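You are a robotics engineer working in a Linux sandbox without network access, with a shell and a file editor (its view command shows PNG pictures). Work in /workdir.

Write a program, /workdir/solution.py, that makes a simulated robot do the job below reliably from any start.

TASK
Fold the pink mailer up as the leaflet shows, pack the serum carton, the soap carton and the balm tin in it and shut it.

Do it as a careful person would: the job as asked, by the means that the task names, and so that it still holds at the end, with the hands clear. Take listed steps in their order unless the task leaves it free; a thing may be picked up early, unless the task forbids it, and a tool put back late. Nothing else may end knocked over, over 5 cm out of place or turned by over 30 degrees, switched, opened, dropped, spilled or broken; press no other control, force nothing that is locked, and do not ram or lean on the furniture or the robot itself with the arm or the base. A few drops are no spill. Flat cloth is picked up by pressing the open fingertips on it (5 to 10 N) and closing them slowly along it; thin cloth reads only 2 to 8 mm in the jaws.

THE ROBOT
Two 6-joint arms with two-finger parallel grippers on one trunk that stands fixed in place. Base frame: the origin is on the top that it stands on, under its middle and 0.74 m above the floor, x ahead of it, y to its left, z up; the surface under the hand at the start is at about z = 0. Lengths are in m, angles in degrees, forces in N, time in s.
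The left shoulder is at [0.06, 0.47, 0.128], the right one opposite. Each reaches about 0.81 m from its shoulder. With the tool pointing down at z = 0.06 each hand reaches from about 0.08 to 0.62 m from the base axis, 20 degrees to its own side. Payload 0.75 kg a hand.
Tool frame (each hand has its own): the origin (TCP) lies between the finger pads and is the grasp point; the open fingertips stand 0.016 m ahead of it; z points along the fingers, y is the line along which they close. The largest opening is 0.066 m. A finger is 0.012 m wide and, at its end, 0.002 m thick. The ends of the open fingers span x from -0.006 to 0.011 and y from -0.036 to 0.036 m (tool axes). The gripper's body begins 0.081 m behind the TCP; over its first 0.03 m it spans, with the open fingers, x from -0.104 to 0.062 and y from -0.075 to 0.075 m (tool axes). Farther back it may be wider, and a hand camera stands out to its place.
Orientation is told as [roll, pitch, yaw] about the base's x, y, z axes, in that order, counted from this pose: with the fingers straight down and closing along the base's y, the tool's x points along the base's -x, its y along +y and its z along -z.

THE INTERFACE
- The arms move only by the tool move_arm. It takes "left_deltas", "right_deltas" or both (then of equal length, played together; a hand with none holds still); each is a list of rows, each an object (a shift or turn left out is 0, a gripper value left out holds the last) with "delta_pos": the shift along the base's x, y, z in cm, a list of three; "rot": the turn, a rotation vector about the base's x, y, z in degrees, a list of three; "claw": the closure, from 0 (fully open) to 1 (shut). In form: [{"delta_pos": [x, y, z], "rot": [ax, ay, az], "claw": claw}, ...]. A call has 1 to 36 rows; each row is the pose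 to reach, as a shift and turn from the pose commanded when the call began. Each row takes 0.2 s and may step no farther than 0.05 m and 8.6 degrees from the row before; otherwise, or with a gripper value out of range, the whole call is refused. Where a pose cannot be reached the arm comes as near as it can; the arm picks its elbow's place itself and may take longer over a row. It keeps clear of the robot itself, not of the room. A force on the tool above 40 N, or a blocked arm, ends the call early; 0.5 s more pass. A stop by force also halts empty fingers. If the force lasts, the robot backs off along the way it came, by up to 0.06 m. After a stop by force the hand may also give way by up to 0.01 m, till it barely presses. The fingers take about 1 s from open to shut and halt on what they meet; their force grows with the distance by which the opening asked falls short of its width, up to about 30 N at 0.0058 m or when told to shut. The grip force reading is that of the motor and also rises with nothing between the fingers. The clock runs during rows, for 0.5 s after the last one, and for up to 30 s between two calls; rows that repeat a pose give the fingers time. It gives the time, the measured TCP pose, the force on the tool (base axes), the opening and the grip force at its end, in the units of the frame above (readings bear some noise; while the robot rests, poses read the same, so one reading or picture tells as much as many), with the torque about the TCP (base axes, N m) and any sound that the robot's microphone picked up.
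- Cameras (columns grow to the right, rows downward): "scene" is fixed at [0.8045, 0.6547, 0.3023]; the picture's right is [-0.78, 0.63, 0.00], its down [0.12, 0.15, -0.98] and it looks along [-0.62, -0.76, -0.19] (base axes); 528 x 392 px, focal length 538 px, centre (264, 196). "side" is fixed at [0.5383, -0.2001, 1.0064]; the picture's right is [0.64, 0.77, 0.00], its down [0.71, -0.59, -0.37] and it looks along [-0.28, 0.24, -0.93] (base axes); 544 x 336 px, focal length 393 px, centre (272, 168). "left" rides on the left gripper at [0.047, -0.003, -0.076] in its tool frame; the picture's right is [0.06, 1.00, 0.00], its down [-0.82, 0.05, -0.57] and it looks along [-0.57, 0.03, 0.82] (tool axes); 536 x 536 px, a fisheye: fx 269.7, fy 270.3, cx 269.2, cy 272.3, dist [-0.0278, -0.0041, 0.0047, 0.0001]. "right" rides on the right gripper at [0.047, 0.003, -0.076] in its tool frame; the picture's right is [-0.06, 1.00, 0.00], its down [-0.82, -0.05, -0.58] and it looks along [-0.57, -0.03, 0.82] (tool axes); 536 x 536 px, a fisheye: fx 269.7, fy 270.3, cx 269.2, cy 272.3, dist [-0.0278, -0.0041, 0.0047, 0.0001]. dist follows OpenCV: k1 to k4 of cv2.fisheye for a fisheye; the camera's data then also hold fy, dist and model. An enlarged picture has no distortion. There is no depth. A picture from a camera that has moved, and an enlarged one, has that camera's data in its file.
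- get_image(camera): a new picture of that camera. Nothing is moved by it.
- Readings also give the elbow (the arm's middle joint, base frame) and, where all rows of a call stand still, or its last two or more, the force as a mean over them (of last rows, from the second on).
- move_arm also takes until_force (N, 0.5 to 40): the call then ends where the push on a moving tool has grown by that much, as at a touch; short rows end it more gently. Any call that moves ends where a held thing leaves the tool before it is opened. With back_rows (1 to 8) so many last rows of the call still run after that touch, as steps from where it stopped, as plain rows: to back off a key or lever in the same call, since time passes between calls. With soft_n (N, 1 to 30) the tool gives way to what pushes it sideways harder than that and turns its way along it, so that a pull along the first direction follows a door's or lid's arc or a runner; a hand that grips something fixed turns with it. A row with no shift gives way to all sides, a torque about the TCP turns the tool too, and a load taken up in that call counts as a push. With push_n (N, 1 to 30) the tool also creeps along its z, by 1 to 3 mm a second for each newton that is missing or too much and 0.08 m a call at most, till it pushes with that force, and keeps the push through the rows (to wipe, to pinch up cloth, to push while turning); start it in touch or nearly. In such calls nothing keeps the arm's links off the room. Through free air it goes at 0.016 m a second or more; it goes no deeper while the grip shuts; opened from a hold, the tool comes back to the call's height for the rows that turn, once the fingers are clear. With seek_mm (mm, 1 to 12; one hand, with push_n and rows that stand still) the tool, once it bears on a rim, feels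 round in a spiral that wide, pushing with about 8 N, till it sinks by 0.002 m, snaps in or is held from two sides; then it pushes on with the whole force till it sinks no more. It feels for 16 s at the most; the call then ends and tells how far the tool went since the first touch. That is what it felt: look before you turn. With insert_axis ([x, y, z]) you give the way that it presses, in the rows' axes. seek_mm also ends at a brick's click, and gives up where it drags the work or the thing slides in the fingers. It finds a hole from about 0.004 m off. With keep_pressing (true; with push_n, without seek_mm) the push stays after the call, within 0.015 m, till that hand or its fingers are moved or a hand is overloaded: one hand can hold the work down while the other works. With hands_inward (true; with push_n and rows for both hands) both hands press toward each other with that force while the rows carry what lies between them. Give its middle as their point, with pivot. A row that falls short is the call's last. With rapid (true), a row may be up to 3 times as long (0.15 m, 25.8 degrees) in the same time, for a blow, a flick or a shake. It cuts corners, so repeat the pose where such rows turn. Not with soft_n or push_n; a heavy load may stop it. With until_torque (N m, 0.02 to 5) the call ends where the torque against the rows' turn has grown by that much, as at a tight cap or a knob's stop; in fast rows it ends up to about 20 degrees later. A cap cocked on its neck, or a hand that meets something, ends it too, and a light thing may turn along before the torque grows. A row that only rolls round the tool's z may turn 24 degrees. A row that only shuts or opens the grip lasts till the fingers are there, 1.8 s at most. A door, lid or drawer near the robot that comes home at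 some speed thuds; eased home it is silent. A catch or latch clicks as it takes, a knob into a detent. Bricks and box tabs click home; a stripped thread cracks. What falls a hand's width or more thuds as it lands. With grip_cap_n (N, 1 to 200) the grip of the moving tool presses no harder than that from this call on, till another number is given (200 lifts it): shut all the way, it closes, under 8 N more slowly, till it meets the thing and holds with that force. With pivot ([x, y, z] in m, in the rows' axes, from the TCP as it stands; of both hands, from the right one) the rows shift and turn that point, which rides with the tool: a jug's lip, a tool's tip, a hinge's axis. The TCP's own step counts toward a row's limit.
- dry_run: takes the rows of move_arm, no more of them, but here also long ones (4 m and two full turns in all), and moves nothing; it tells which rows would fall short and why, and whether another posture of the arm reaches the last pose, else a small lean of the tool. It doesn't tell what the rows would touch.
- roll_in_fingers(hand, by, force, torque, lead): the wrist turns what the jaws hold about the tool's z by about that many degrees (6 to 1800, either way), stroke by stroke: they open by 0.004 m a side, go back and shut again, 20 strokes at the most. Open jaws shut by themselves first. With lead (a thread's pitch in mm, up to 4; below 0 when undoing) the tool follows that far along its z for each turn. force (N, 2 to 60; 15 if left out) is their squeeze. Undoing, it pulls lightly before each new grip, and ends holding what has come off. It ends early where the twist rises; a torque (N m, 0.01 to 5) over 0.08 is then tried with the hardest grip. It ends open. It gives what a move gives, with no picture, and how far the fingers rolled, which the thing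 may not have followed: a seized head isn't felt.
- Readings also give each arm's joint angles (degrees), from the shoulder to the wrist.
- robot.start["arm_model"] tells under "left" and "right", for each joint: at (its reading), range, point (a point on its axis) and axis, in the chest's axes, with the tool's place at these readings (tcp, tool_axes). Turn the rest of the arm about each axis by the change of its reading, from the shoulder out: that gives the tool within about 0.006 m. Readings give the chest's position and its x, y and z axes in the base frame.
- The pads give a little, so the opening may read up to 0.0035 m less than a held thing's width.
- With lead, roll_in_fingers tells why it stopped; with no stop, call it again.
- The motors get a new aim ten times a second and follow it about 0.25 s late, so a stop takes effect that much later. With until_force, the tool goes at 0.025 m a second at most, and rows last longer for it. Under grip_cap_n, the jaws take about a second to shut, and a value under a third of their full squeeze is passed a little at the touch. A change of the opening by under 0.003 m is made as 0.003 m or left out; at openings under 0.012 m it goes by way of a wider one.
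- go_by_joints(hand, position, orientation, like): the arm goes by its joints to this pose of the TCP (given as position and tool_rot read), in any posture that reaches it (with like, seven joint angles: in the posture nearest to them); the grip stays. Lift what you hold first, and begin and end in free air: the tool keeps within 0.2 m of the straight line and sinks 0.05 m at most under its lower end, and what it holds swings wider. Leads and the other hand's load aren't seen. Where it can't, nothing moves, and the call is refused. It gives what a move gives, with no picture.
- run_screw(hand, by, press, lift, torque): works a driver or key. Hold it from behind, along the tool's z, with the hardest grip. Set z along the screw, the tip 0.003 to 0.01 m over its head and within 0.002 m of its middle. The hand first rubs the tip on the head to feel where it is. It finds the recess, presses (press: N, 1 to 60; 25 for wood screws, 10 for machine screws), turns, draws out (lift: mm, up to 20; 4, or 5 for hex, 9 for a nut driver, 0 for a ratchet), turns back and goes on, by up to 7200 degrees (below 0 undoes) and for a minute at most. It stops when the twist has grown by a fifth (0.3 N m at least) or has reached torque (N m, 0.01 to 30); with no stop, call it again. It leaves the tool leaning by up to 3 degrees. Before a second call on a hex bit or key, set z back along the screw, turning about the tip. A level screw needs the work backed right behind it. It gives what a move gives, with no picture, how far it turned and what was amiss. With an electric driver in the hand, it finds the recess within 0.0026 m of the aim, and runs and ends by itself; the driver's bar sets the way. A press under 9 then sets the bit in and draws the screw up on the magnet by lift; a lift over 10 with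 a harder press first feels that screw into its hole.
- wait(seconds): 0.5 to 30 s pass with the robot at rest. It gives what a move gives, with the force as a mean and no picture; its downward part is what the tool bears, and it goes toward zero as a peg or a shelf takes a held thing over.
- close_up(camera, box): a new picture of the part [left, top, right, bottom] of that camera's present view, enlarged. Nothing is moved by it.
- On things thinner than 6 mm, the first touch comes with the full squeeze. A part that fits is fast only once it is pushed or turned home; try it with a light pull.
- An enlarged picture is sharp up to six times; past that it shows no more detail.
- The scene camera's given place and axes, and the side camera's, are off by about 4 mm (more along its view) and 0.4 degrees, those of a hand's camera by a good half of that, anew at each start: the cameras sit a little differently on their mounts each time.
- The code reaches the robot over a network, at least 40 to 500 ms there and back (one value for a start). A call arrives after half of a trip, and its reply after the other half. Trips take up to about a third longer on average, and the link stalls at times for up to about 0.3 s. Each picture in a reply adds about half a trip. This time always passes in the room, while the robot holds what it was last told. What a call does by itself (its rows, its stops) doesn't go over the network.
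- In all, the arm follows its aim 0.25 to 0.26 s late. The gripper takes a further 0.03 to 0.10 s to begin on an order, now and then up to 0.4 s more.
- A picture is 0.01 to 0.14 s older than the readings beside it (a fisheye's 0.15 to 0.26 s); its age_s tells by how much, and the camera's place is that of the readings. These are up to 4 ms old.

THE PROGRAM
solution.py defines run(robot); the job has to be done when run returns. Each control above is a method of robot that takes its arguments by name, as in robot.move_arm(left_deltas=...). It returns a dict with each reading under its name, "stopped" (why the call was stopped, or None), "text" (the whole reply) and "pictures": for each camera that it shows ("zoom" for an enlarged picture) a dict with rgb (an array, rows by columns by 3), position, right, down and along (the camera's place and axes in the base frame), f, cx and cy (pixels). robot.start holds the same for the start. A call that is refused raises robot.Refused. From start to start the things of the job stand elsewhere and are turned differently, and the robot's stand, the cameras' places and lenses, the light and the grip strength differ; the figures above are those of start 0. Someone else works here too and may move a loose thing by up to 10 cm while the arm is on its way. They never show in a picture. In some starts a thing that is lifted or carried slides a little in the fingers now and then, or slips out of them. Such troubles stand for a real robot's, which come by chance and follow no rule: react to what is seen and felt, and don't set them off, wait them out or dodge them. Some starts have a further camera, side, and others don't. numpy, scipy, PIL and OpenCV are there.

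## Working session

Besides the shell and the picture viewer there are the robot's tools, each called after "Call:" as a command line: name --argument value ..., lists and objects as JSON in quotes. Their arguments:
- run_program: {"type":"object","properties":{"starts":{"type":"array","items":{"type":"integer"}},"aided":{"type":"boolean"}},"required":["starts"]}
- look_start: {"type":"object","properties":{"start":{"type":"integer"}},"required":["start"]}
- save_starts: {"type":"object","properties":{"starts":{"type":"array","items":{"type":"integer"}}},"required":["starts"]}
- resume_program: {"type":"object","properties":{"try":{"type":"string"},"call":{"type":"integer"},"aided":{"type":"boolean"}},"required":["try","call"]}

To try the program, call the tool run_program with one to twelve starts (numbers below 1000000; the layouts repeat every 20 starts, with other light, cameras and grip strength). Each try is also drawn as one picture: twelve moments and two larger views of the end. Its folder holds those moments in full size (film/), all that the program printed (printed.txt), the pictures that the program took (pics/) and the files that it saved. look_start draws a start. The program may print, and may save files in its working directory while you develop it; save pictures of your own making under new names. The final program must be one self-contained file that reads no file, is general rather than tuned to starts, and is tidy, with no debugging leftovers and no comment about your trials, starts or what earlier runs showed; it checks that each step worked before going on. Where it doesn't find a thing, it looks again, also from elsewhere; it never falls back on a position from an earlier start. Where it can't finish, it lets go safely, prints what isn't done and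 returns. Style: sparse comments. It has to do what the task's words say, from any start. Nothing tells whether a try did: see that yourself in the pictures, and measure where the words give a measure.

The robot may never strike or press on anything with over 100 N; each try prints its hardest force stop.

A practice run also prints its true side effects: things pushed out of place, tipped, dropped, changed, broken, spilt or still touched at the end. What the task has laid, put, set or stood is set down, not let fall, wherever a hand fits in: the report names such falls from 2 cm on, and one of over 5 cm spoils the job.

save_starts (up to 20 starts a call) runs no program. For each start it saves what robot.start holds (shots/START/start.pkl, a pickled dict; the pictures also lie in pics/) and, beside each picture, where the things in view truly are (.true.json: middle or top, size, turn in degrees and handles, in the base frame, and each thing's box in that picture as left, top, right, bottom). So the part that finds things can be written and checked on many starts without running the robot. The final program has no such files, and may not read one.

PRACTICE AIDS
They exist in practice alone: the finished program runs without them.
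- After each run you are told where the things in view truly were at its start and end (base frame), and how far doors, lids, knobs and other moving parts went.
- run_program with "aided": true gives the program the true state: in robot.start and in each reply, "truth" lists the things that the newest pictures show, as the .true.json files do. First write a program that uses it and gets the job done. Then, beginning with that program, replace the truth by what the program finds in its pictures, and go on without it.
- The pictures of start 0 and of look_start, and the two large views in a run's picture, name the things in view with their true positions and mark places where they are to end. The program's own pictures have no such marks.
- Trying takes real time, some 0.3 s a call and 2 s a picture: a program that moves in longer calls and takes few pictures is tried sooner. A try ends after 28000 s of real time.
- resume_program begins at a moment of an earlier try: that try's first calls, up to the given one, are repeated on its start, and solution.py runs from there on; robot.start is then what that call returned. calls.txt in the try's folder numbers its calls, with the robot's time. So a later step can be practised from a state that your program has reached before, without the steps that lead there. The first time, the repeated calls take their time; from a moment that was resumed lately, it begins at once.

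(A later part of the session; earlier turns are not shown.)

```bash
cd /workdir; ls; ls dev; cat dev/LIB; wc -l dev/*.py; cat mk
```

```text
__pycache__
dev
mk
ortho.py
pics
runs
sheet.py
shots
solution.py
start0
v
z
LIB
an2.py
base.py
cal1.py
cal2.py
cal2g.py
calib.py
devx.py
e1.py
e10.py
e11.py
e2.py
e3.py
e4.py
e5.py
e6.py
e7.py
e8.py
e9.py
f1.py
f2.py
h.py
handmodel.py
job.py
kin.py
model.py
rig.py
sim.py
t.py
tools.py
vision.py
base.py kin.py rig.py model.py vision.py calib.py job.py devx.py
   17 dev/an2.py
   33 dev/base.py
   55 dev/cal1.py
   27 dev/cal2.py
    5 dev/cal2g.py
   45 dev/calib.py
   56 dev/devx.py
   16 dev/e1.py
   19 dev/e10.py
    9 dev/e11.py
   29 dev/e2.py
   23 dev/e3.py
   19 dev/e4.py
   22 dev/e5.py
   16 dev/e6.py
   23 dev/e7.py
   24 dev/e8.py
   22 dev/e9.py
   29 dev/f1.py
   31 dev/f2.py
    1 dev/h.py
   26 dev/handmodel.py
  105 dev/job.py
   89 dev/kin.py
   50 dev/model.py
  149 dev/rig.py
   70 dev/sim.py
   11 dev/t.py
   50 dev/tools.py
  145 dev/vision.py
 1216 total
#!/bin/bash
# usage: mk main.py [state run dir]
cd /workdir/dev; cat $(cat LIB) > ../solution.py
if [ -n "$2" ]; then python3 -c "
import base64,glob;print('import base64\nSTATE=pickle.loads(base64.b64decode(%r))'%base64.b64encode(open(sorted(glob.glob('/workdir/runs/$2'))[-1]+'/${3:-state.pkl}','rb').read()))" >> ../solution.py; fi
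cat $1 >> ../solution.py; python3 -m py_compile ../solution.py; date
```

```bash
cd /workdir; cat dev/base.py dev/kin.py dev/rig.py
```

```text
import pickle, time
from typing import NamedTuple
import cv2
import numpy as np
from scipy import ndimage as ndi
from scipy.optimize import least_squares
from scipy.spatial.transform import Rotation

HANDS = ('left', 'right')
SIDE = {'left': 1, 'right': -1}
DOWN = np.diag([-1., 1., -1.])
UP = np.array([0., 0., 1.])


def vec(*a): return np.array(a, float)
def unit(v): return v / np.linalg.norm(v)
def sin(a): return np.sin(np.radians(a))
def cos(a): return np.cos(np.radians(a))
def atan(y, x): return np.degrees(np.arctan2(y, x))
def wrap(a): return (a + 180) % 360 - 180
def rv(v): return cv2.Rodrigues(np.radians(np.array(v, float)))[0]
def vr(R): return np.degrees(Rotation.from_matrix(R).as_rotvec())
def Rx(a): return np.array([[1, 0, 0], [0, cos(a), -sin(a)], [0, sin(a), cos(a)]])
def Ry(a): return np.array([[cos(a), 0, sin(a)], [0, 1, 0], [-sin(a), 0, cos(a)]])
def Rz(a): return np.array([[cos(a), -sin(a), 0], [sin(a), cos(a), 0], [0, 0, 1]])
def rpy(a): return Rz(a[2]) @ Ry(a[1]) @ Rx(a[0]) @ DOWN


def ori(heading, lean, spin=0):
    """Fingers leaning from straight down toward heading; with no spin they close level."""
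    return Rz(heading) @ Ry(-lean) @ Rz(spin) @ DOWN


# ---------------------------------------------------------------- arms (lengths in mm)

ELBOW = vec(59.55, 0, 300)
FORE, HAND = 300., 199.8
TIP = vec(3.5, 0, 16)   # between the fingertips, in the tool's frame
OPEN = 66.


class Pose(NamedTuple):
    """A hand's state: the point between its fingertips, its axes, its opening and the force it bears on the work with."""
    at: np.ndarray
    axes: np.ndarray
    width: float = OPEN
    push: np.ndarray = np.zeros(3)

    @property
    def tool(self): return self.at - self.axes @ TIP, self.axes
    def but(self, **changes): return self._replace(**changes)
    def moved(self, by): return Pose(self.at + by, self.axes, self.width)
    def within(self, p, R): return Pose(p + R @ self.at, R @ self.axes, self.width, R @ self.push)

    def toward(self, to, t):
        return Pose(self.at + t * (to.at - self.at), rv(t * vr(to.axes @ self.axes.T)) @ self.axes,
                    self.width + t * (to.width - self.width), self.push + t * (to.push - self.push))


def divided(paths, now, step, turn):
    """Cuts the hands' paths into equally many short steps."""
    poses = {h: [] for h in paths}
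    for i in range(max(map(len, paths.values()))):
        to = {h: path[min(i, len(path) - 1)] for h, path in paths.items()}
        n = max(max(np.linalg.norm(to[h].at - now[h].at) / step, np.linalg.norm(vr(to[h].axes @ now[h].axes.T)) / turn)
                for h in paths)
        n = max(1, int(np.ceil(n - 1e-6)))
        for h in paths:
            poses[h] += [now[h].toward(to[h], k / n) for k in range(1, n + 1)]
        now = to
    return poses


def shoulder(h): return vec(60, 470 * SIDE[h], 128)


def chain(h, q):
    m, p = -SIDE[h], shoulder(h)
    R = Rz(m * q[0])
    axes = [m * UP, R[:, 1], R[:, 1]]
    R = R @ Ry(q[1])
    elbow = p + R @ ELBOW
    R = R @ Ry(q[2])
    wrist = elbow + R[:, 2] * FORE
    axes.append(m * R[:, 2])
    R = R @ Rz(m * q[3])
    axes.append(R[:, 1])
    R = R @ Ry(q[4]) @ Rz(m * q[5])
    axes.append(m * R[:, 2])
    return wrist + R[:, 2] * HAND, R, np.array([p, p, elbow, elbow, wrist, wrist]), np.array(axes)


def fk(h, q): return chain(h, q)[:2]


def ik(h, p, R):
    m, upper, bend = -SIDE[h], np.linalg.norm(ELBOW), atan(ELBOW[0], ELBOW[2])
    w = p - R[:, 2] * HAND - shoulder(h)
    a, r = atan(w[1], w[0]), np.hypot(w[0], w[1])
    e = np.degrees(np.arccos(np.clip((w @ w - upper ** 2 - FORE ** 2) / (2 * upper * FORE), -1, 1)))
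    s = atan(r, w[2]) - atan(FORE * sin(e), upper + FORE * cos(e))
    W = (Rz(a) @ Ry(s + e)).T @ R
    return vec(m * a, s - bend, e + bend, m * atan(W[1, 2], W[0, 2]),
               atan(np.hypot(W[0, 2], W[1, 2]), W[2, 2]), m * atan(W[2, 1], -W[2, 0]))


def margin(h, pose):
    """Degrees left before the pose runs into a joint limit, a stretched arm or a straight wrist."""
    q = ik(h, *pose.tool)
    return min(q[2] - 22, 170 - q[2], 66 - q[1], q[1] + 100, 122 - q[4], q[4] - 12, 168 - abs(q[5]), 150 - abs(q[3]))


def droop(h, q, push=np.zeros(3)):
    """Each joint's sag under the arm's weight and its push, and half the width of its friction band."""
    p, R, P, A = chain(h, q)
    masses = [((P[1] + P[2]) / 2, .8, 2), ((P[2] + P[4]) / 2, .75, 3), (P[4] + R @ [-20, 0, 100], .8, 6)]
    load = vec(*[sum(np.cross(c - P[j], -.0098 * m * UP) @ A[j] for c, m, n in masses if j < n) for j in range(6)])
    pushed = (np.cross(p + R @ TIP - P, push / 1000) * A).sum(1)
    return (load * [.25, .155, .195, .55, .4, .5] - pushed * [.8, .3, .35, .9, .45, 3],
            vec(.26, .2, .55, .2, .12, .35) + abs(load) * [0, .07, 0, .2, .4, 0])


class Stuck(Exception):
    pass


class Arm:
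    def __init__(self, name):
        self.name = name
        self.offset = np.zeros(6)   # true joint angles less their readings
        self.mount = np.zeros(6)    # the hand camera's shift and turn on its mount
        self.way = np.zeros(6)      # which way each joint last moved, -1 to 1
        self.trim = np.zeros(6)
        self.low = 0.               # how much lower than reckoned its fingertips are
        self.sent = self.aim = None


class Rig:
    """Moves both fingertip points to true poses, making up for joint offsets, sag and friction."""

    def __init__(self, robot):
        self.robot, self.reply = robot, robot.start
        self.arms = {h: Arm(h) for h in HANDS}
        self.log = [('start', {}, robot.start)]
        for h in HANDS:
            self.resync(h)

    def call(self, name, **args):
        reply = getattr(self.robot, name)(**args)
        if 'left_position' in reply:
            self.reply = reply
        self.log.append((name, args, reply))
        return reply

    def read(self, h):
        return 1000 * vec(*self.reply[h + '_position']), rpy(self.reply[h + '_tool_rot'])

    def joints(self, h): return ik(h, *self.read(h))
    def width(self, h): return 1000 * self.reply[h + '_grip_width']
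    def force(self, h): return vec(*self.reply[h + '_wrist_force'])

    def pose(self, h):
        p, R = fk(h, self.joints(h) + self.arms[h].offset)
        return Pose(p + R @ TIP - self.arms[h].low * UP, R, self.width(h))

    def wanted(self, h, to): return ik(h, *to.moved(self.arms[h].low * UP).tool) - self.arms[h].offset

    def resync(self, h):
        arm = self.arms[h]
        width = arm.aim.width if arm.aim else OPEN
        arm.sent, arm.aim, arm.trim = Pose(*self.read(h), width), self.pose(h).but(width=width), np.zeros(6)

    def jump(self, h, to):
        """Goes through free air by the joints, which also makes the commanded pose known."""
        arm = self.arms[h]
        at, turn = fk(h, self.wanted(h, to))
        angles = Rotation.from_matrix(turn @ DOWN).as_euler('xyz', degrees=True)
        self.call('go_by_joints', hand=h, position=(at / 1000).tolist(), orientation=angles.tolist())
        arm.sent, arm.aim, arm.trim = Pose(at, turn, arm.aim.width), to.but(width=arm.aim.width), np.zeros(6)

    def send(self, rows, **options):
        rows = divided(rows, {h: self.arms[h].sent for h in rows}, 48, 8.4)
        for i in range(0, len(next(iter(rows.values()))), 36):
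            deltas = {}
            for h, poses in rows.items():
                p0, R0 = self.arms[h].sent[:2]
                deltas[h + '_deltas'] = [{'delta_pos': ((to.at - p0) / 10).tolist(), 'rot': vr(to.axes @ R0.T).tolist(),
                                          'claw': float(np.clip(1 - to.width / OPEN, 0, 1))} for to in poses[i:i + 36]]
                self.arms[h].sent = poses[i:i + 36][-1]
            reply = self.call('move_arm', **deltas, **options)
            if reply['stopped'] or 'measured one' in reply['text']:
                print('STOP', reply['t'], reply['stopped'], reply['text'][:200] if not reply['stopped'] else '')
                for h in rows:
                    self.resync(h)
                return False
        return True

    def go(self, step=25., turn=6., hold=0, lead=.9, **paths):
        """The hands pass the poses of their paths together; lead is the share of the joints' friction made up for."""
        rows = {}
        for h, poses in divided(paths, {h: self.arms[h].aim for h in paths}, step, turn).items():
            arm, last, rows[h] = self.arms[h], self.joints(h), []
            for to in poses:
                q = self.wanted(h, to)
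                if margin(h, to) < -3:
                    raise Stuck('the %s hand cannot reach %s %s' % (h, to.at.round(), q.round()))
                arm.way, last = np.clip(arm.way + (q - last) / .12, -1, 1), q
                rows[h].append(self.command(h, to, lead))
            rows[h] += rows[h][-1:] * hold
        for h in paths:
            self.arms[h].aim = paths[h][-1]
        return self.send(rows)

    def command(self, h, to, lead=.9):
        arm, q = self.arms[h], self.wanted(h, to)
        sag, band = droop(h, q, to.push)
        return Pose(*fk(h, q - sag + arm.way * band * lead + arm.trim), to.width)

    def travel(self, step=35., hold=0, **paths):
        """Like go, but the hands turn the way round that their joints allow."""
        fine, now = {h: [] for h in paths}, {h: self.arms[h].aim for h in paths}
        for i in range(max(map(len, paths.values()))):
            to = {h: path[min(i, len(path) - 1)] for h, path in paths.items()}
            ends = {h: [ik(h, *pose.tool) for pose in (now[h], to[h])] for h in paths}
            n = max(max(np.linalg.norm(to[h].at - now[h].at) / step, abs(b - a).max() / 7) for h, (a, b) in ends.items())
            for h, (a, b) in ends.items():
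                for t in np.linspace(0, 1, int(n) + 2)[1:]:
                    pose = now[h].toward(to[h], t)
                    fine[h].append(pose.but(axes=fk(h, a + t * (b - a))[1]) if abs(a - b)[[3, 5]].max() > 60 else pose)
            now = to
        return self.go(step=45, turn=8, hold=hold, **fine)

    def miss(self, h): return self.pose(h).at - self.arms[h].aim.at

    def settle(self, *hands, tolerance=.8, tries=3):
        """Works the last few millimetres off in free air."""
        for _ in range(tries):
            rows = {}
            for h in hands:
                arm = self.arms[h]
                if np.linalg.norm(self.miss(h)) > tolerance:
                    error = self.wanted(h, arm.aim) - self.joints(h)
                    error[abs(error) < [.04, .04, .05, .15, .1, .5]] = 0
                    onward = error * arm.way > .8 * abs(error)
                    arm.trim = np.clip(arm.trim + error * np.where(onward, 1, .4), -1, 1)
                    arm.way = np.where(error != 0, np.sign(error), arm.way)
                    rows[h] = [self.command(h, arm.aim)]
            if rows:
                self.send(rows)

    def camera(self, picture, name):
        """The picture with its camera's place in mm, corrected for a hand's calibration."""
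        view = dict(picture, position=1000 * picture['position'], axes=np.c_[picture['right'], picture['down'], picture['along']])
        view['axes'] = Rotation.from_matrix(view['axes']).as_matrix()
        view['name'] = name
        if name in HANDS:
            p, R = self.read(name)
            view['joints'] = self.joints(name)
            view['seat'] = R.T @ (view['position'] - p), R.T @ view['axes']
            view['position'], view['axes'] = seated(view, self.arms[name].offset, self.arms[name].mount)
        return view

    def look(self, name):
        return self.camera(self.call('get_image', camera=name)['pictures'][name], name)


def seated(view, offset, mount):
    p, R = fk(view['name'], view['joints'] + offset)
    return p + R @ (view['seat'][0] + mount[:3]), R @ rv(mount[3:]) @ view['seat'][1]
```

```bash
cd /workdir; cat dev/model.py dev/job.py dev/devx.py dev/f1.py
```

```text
# ---------------------------------------------------------------- the mailer
# Its frame: the middle of its floor, u toward the front wall, v to the left of that, z up.

CARD = 3.


def both_sides(points): return vec(*points, *[(u, -v) for u, v in points[::-1]])


def blank():
    """Panels by name: (parent, hinge point, hinge axis, outline on the flat blank)."""
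    ear = vec((62.3, 94.5), (62.3, 146.3), (66.3, 150.3), (102.4, 150.3), (115.6, 125.8), (118.2, 94.5))
    wing = vec((-122.8, 87.8), (-123.6, 94.6), (-126.4, 102.6), (-133.2, 112.6), (-142, 120.6), (-154, 128.6),
               (-171.6, 138.8), (-209.6, 138.8), (-227.2, 87.8))
    inner = both_sides([(165.5, 56.4), (225.2, 53.6), (225.2, 42.4), (228, 40.6), (228, 21.8), (225.2, 20)])[:, ::-1]
    panels = {
        'floor': (None, None, None, both_sides([(59, 98), (-59, 98)])),
        'front': ('floor', (59, 0), (0, -1), both_sides([(109.6, 2), (114.5, 9), (120.3, 10.7), (120.3, 95), (59, 95)])),
        'back': ('floor', (-59, 0), (0, 1), both_sides([(-59, 95), (-119.7, 95)])),
        'lid': ('back', (-119.7, 0), (0, 1), both_sides([(-119.7, 87.8), (-234, 87.8)])),
        'tuck': ('lid', (-234, 0), (0, 1),
                 both_sides([(-234, 82.4), (-269, 82.4), (-277, 81), (-283.3, 76.5), (-287.7, 70), (-289.2, 62)]))}
    for s in (1, -1):
        panels['front ear', s] = 'front', (0, 94.5 * s), (s, 0), ear * [1, s]
        panels['back ear', s] = 'back', (0, 94.5 * s), (s, 0), ear * [-1, s]
        panels['outer', s] = 'floor', (0, 98 * s), (s, 0), both_sides([(98 * s, 60.4), (159.5 * s, 60.4)])[:, ::-1]
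        panels['top', s] = ('outer', s), (0, 159.5 * s), (s, 0), both_sides([(159.5 * s, 56.6), (165.5 * s, 56.4)])[:, ::-1]
        panels['inner', s] = ('top', s), (0, 165.5 * s), (s, 0), inner * [1, s]
        panels['wing', s] = 'lid', (0, 87.8 * s), (s, 0), wing * [1, s]
    return panels


PANELS = blank()
SLOTS = [vec((18.4, 89.7), (43.6, 89.7), (43.6, 94.5), (18.4, 94.5)) * [a, b] for a in (1, -1) for b in (1, -1)]


def placed(place):
    """The mailer's frame from (x, y, heading)."""
    return vec(place[0], place[1], 0), Rz(place[2])


def frames(angles, floor=(np.zeros(3), np.eye(3))):
    out = {'floor': floor}
    for name, (parent, point, axis, _) in PANELS.items():
        if parent:
            (p, R), hinge, turn = out[parent], vec(*point, CARD / 2), rv(vec(*axis, 0) * angles.get(name, 0.))
            out[name] = p + R @ (hinge - turn @ hinge), R @ turn
    return out




# ---------------------------------------------------------------- handling

def other(h): return HANDS[h == 'left']


def by_lower_tip(point, axes, width=OPEN, push=np.zeros(3)):
    """The pose that brings the lower of the two fingertips to this point."""
    return Pose(point + axes[:, 1] * np.sign(axes[2, 1]) * width / 2, axes, width, push)


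class Hands:
    """Moves given in the mailer's frame."""

    def __init__(self, rig, place):
        self.rig, self.place, self.angles = rig, place, {}

    def world(self, paths): return {h: [to.within(*placed(self.place)) for to in path] for h, path in paths.items()}

    def local(self, pose):
        p, R = placed(self.place)
        return pose.within(-R.T @ p, R.T)

    def aim(self, h): return self.local(self.rig.arms[h].aim)
    def pose(self, h): return self.local(self.rig.pose(h))

    def go(self, step=25., turn=6., hold=0, lead=.9, **paths):
        return self.rig.go(step, turn, hold, lead, **self.world(paths))

    def travel(self, hold=0, **paths):
        return self.rig.travel(hold=hold, **self.world(paths))

    def rise(self, h, z):
        now = self.aim(h)
        self.go(**{h: [now.moved(4 * UP), now.moved(max(z - now.at[2], 4) * UP)]})

    def land(self, h, to, start=70):
        """Comes down on what lies at this pose, and learns the fingertips' height from the touch."""
        self.travel(**{h: [to.moved(start * UP)]})
        self.go(step=15, **{h: [to.moved(14 * UP), to.moved(7 * UP)]})
        self.rig.settle(h, tries=2)
        self.go(step=2.5, **{h: [to.moved(-UP), to.moved(-UP).but(push=-3 * UP)]})
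        self.rig.arms[h].low += self.pose(h).at[2] - to.at[2]
        print('land', h, round(self.rig.arms[h].low, 1), self.rig.force(h), end='; ')

    def pin(self, h, u, v, axes, force=18, start=90):
        """Holds the mailer down with the shut fingertips."""
        to = Pose(vec(u, v, CARD + 5 * abs(axes[2, 0]) + 2 * abs(axes[2, 1])), axes, 0)
        self.land(h, to, start)
        self.go(**{h: [to.but(push=-force * UP)]})

    def lift(self, h, hinge, out, length, spin, angle, force=7):
        """Raises a flat panel by the friction of one fingertip on its edge, till the crease takes a set."""
        axes = ori(atan(-out[1], -out[0]), 8, spin)
        def at(a, r, force=0., down=0.):
            way = out * cos(a) + UP * sin(a)
            return by_lower_tip(hinge + r * way - down * UP, axes, 42, -force * way - down * UP)
        self.land(h, at(0, length + 5))
        self.go(step=3, **{h: [at(0, length + 5, 0, .8), at(0, length - 3, 0, .8)]})
        self.go(lead=0, **{h: [at(0, length - 3, f, .8) for f in (force / 2, force)]})
        self.go(lead=0, **{h: [at(a, length - 3, force) for a in np.r_[2:angle + 1:4]]})
        self.tell('top %s' % self.rig.force(h))
        self.go(step=6, **{h: [at(angle, length), at(angle - 4, length + 14)]})

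    def wedge_front_wall(self):
        """Slides a finger under the raised ear and on under the wall, and lifts that."""
        axes = ori(90, 52, -90)
        def at(a, v, push=(0, 0, 0)): return by_lower_tip(vec(59 + 46 * cos(a), v, 46 * sin(a)), axes, OPEN, vec(*push))
        self.travel(right=[at(4, -172).moved(40 * UP)])
        self.go(step=15, right=[at(4, -165)])
        self.rig.settle('right')
        self.go(step=6, right=[at(4, -135), at(3, -100, (0, 3, 0)), at(3, -80, (0, 4, 0))])
        self.tell('wedged %s' % (self.pose('right').at - self.aim('right').at))
        self.go(step=5, right=[at(a, -80, (-5 * sin(a), 0, 5 * cos(a))) for a in range(10, 61, 10)])
        self.tell('raised %s' % (self.pose('right').at - self.aim('right').at))
        self.go(step=10, right=[at(40, -84), at(22, -100), at(18, -175)])

    def fold(self, h, hinge, out, length, axes, width, angle, force, dwell=3):
        """Gets a fingertip under a raised panel and pushes it over, while the other hand bears against that."""
        holder = self.aim(other(h))
        def at(a, r, force=0.):
            normal = UP * cos(a) - out * sin(a)
            return by_lower_tip(hinge + r * (out * cos(a) + UP * sin(a)) + 1.5 * (UP - normal), axes, width, force * normal)
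        self.travel(**{h: [at(45, length + 45)]})
        self.go(step=15, **{h: [at(8, length + 18)]})
        path = [at(a, length - 13, force * np.clip(a / 25 - 1, 0, 1)) for a in np.linspace(10, angle, 19)]
        self.go(step=8, hold=dwell, **{h: path, other(h): [holder.but(push=holder.push - to.push * [.7, .7, 0]) for to in path]})
        self.tell('pressed %s %s %s' % (self.pose(h).at - self.aim(h).at, self.rig.force(h), self.rig.force(other(h))))
        self.go(step=10, **{h: [at(a, length - 13) for a in np.linspace(angle, 75, 8)] + [at(70, length + 20)], other(h): [holder]})

    def crease_front_ear(self, h):
        """Sweeps the ear round its upright hinge with one finger and pinches it against the wall."""
        s = SIDE[h]
        axes, hinge = ori(-90 * s, 10 if s < 0 else 18, 0), vec(60, 94.5 * s, 40)
        def at(a, r=40): return Pose(hinge + r * vec(-sin(a), s * cos(a), 0) + [OPEN / 2, 0, 0], axes)
        self.travel(**{h: [at(-35).moved(60 * UP)]})
        self.go(step=12, **{h: [at(a) for a in np.r_[-35:131:11]]})
        self.tell('swept')
        pinch = Pose(hinge + [-2, -35 * s, 0], axes, 0)
        self.go(step=5, hold=8, **{h: [pinch]})
        self.tell('pinched %.1f' % self.rig.width(h))
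        self.go(step=5, **{h: [at(135)]})
        self.go(step=12, **{h: [at(a) for a in (115, 95, 75)]})
        self.rise(h, 100)
np.set_printoptions(suppress=True,linewidth=200,precision=1)
SHORT={'front wall':'front','back wall':'back','lid':'lid'}
for _w,_s in (('left',-1),('right',1)):
    for _a,_b in (('front ear','front ear'),('back ear','back ear'),('outer wall','outer'),('wall top','top'),('inner wall','inner'),('lid wing','wing')): SHORT[_w+' '+_a]=(_b,_s)
def truth(r): return {t['name'].replace('pink mailer ',''):t for t in r.get('truth',[])}
def tangles(r): return {SHORT.get(k,'tuck' if 'tuck' in k or 'flap' in k else k):t['now'] for k,t in truth(r).items() if 'now' in t}
def sname(k): return k if isinstance(k,str) else ''.join(w[:2] for w in k[0].split())+'+-'[k[1]<0]
def tplace(T):
    c=np.array(T['pink mailer']['centre'])[:2]*1000; a=wrap(2*(T['pink mailer']['yaw']-90))/2
    loc={'front wall':(59,0),'back wall':(-59,0),'left outer wall':(0,-98),'right outer wall':(0,98)}
    A=np.array([(0,0)]+[loc[k] for k in loc if k in T]); B=np.array([c]+[np.array(T[k]['pivot'][:2])*1000 for k in loc if k in T])
    return least_squares(lambda x:np.r_[(A@Rz(x[2])[:2,:2].T+x[:2]-B).ravel(),(x[2]-a)*1.0],[*c,a]).x
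def tell(rig,tag=''):
    r=rig.log[-1][2]; T=truth(r); m=T.get('pink mailer')
    print(len(rig.log)-1,tag,'%s z%d t%d'%(tplace(T).round(1),m['centre'][2]*1000,m['tilt']) if m else '',' '.join('%s=%.1f'%(sname(k),v) for k,v in sorted(tangles(r).items(),key=lambda kv:sname(kv[0])) if abs(v)>0.45))
def save(rig,**extra):
    pickle.dump(rig.log,open('log.pkl','wb'))
    pickle.dump(dict(arms={h:dict(vars(a),aim=tuple(a.aim),sent=tuple(a.sent)) for h,a in rig.arms.items()},calls=len(rig.log)-1,**extra),open('state.pkl','wb'))
def restore(rig,state):
    for h,a in state['arms'].items():
        vars(rig.arms[h]).update(a)
        for k in ('aim','sent'): setattr(rig.arms[h],k,Pose(*a[k]))
    return state
def zoom(rig,cam,X,half):
    v=SCENE(rig,cam); u=project(v,X); H,Wd=v['rgb'].shape[:2]
    r=half*v['f']/((X-v['position'])@v['axes'][:,2]); r=max(r,H/12); a=r*Wd/H
    u=np.clip(u,[a,r],[Wd-a,H-r])
    z=rig.call('close_up',camera=cam,box=[float(u[0]-a),float(u[1]-r),float(u[0]+a),float(u[1]+r)])
    return rig.camera(z['pictures']['zoom'],cam)
def begin(robot,fresh=False):
    rig=Rig(robot); restore(rig,STATE)
    if fresh:
        for h in HANDS: rig.jump(h,PARK[h])
    return rig
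def lowest(rig,h):
    p,R=rig.pose(h)[:2]; w=rig.width(h)/2
    return min((p+R@[a,b,0])[2] for a in (-5,5) for b in (-w-1,w+1))

_cams={}
def SCENE(rig,cam):
    if cam not in _cams:
        _cams[cam]=rig.camera(rig.log[0][2]['pictures'][cam],cam) if cam in rig.log[0][2].get('pictures',{}) else rig.look(cam)
    return _cams[cam]
def _tell(self,tag=''): tell(self.rig,tag)
Hands.tell=_tell
def tlocate(job,look=True):
    if look: job.rig.look('scene')
    job.rig.call('wait',seconds=.5) if 'pink mailer' not in truth(job.rig.log[-1][2]) else None
    t=tplace(truth(job.rig.log[-1][2])); job.place=t+job.gauge
def start_job(robot,fresh=False):
    rig=begin(robot,fresh); job=Hands(rig,STATE['place']); job.gauge=STATE.get('gauge'); job.angles=STATE.get('angles',{})
    if job.gauge is None: job.gauge=STATE['place']-tplace(truth(robot.start)); rig.arms['right'].low=2.7; rig.arms['left'].low=1.
    return rig,job
def mark(job,name='state.pkl'):
    rig=job.rig
    pickle.dump(dict(arms={h:dict(vars(a),aim=tuple(a.aim),sent=tuple(a.sent)) for h,a in rig.arms.items()},calls=len(rig.log)-1,place=job.place,gauge=job.gauge,angles=job.angles),open(name,'wb')); print('MARK',name,len(rig.log)-1)
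def repin(job,h,u,v,axes,start=20):
    job.rise(h,start); job.pin(h,u,v,axes,start=start); tlocate(job); job.tell('pinned')
def run(robot):
    rig,job=start_job(robot,True); A=job.angles
    try:
        job.pin('left',85,50,ori(-90,40)); tlocate(job); job.tell('pinned')
        job.lift('right',vec(85,-94.5,0),vec(0,-1,0),55.8,-90,62); job.tell('lifted')
        if tangles(rig.reply)['front ear',-1]<8: return
        repin(job,'left',30,45,ori(-90,40))
        job.wedge_front_wall(); job.tell('wedge'); job.rise('right',80)
        repin(job,'left',-18,-22,ori(-35,38,90)); mark(job,'s0.pkl')
        job.fold('right',vec(59,-22,0),vec(1,0,0),61.3,ori(150,45,90),0,164,6); job.tell('front'); job.rise('right',130); mark(job,'s1.pkl')
        A['front']=85; A['front ear',-1]=20
        for h in ('right','left'):
            s=SIDE[h]
            grip,v=(ori(-65,35,90),45) if s<0 else (ori(90,8,180),-38)
            if h=='left':
                job.rise('left',130); job.travel(left=[job.aim('left').moved(vec(60,150,0))]); job.pin('right',-88,v,grip,start=120); tlocate(job)
            else: repin(job,'left',-88,v,grip); job.travel(right=[Pose(vec(0,-180,110),ori(90,8,-90))])
            a=(h,vec(-88,94.5*s,0),vec(0,s,0),55.8)
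            job.lift(*a,90*s,62); job.tell('lifted')
            job.fold(*a,ori(-90*s,42,90*s),0,173,2,3); job.tell('ear'); job.rise(h,130); A['back ear',s]=93
            repin(job,other(h),-18,v,grip)
            del A['front']
            job.crease_front_ear(h); job.tell('front ear'); A['front']=85; A['front ear',s]=93
            job.lift(h,vec(-18,162.5*s,0),vec(0,s,0),62.7,90*s,110,9); job.tell('lifted'); job.rise(h,130); A['inner',s]=55
            mark(job,'s%d.pkl'%(2.5+s/2))
        rig.look('scene'); job.tell()
    finally: mark(job); pickle.dump(rig.log,open('log.pkl','wb'))
```

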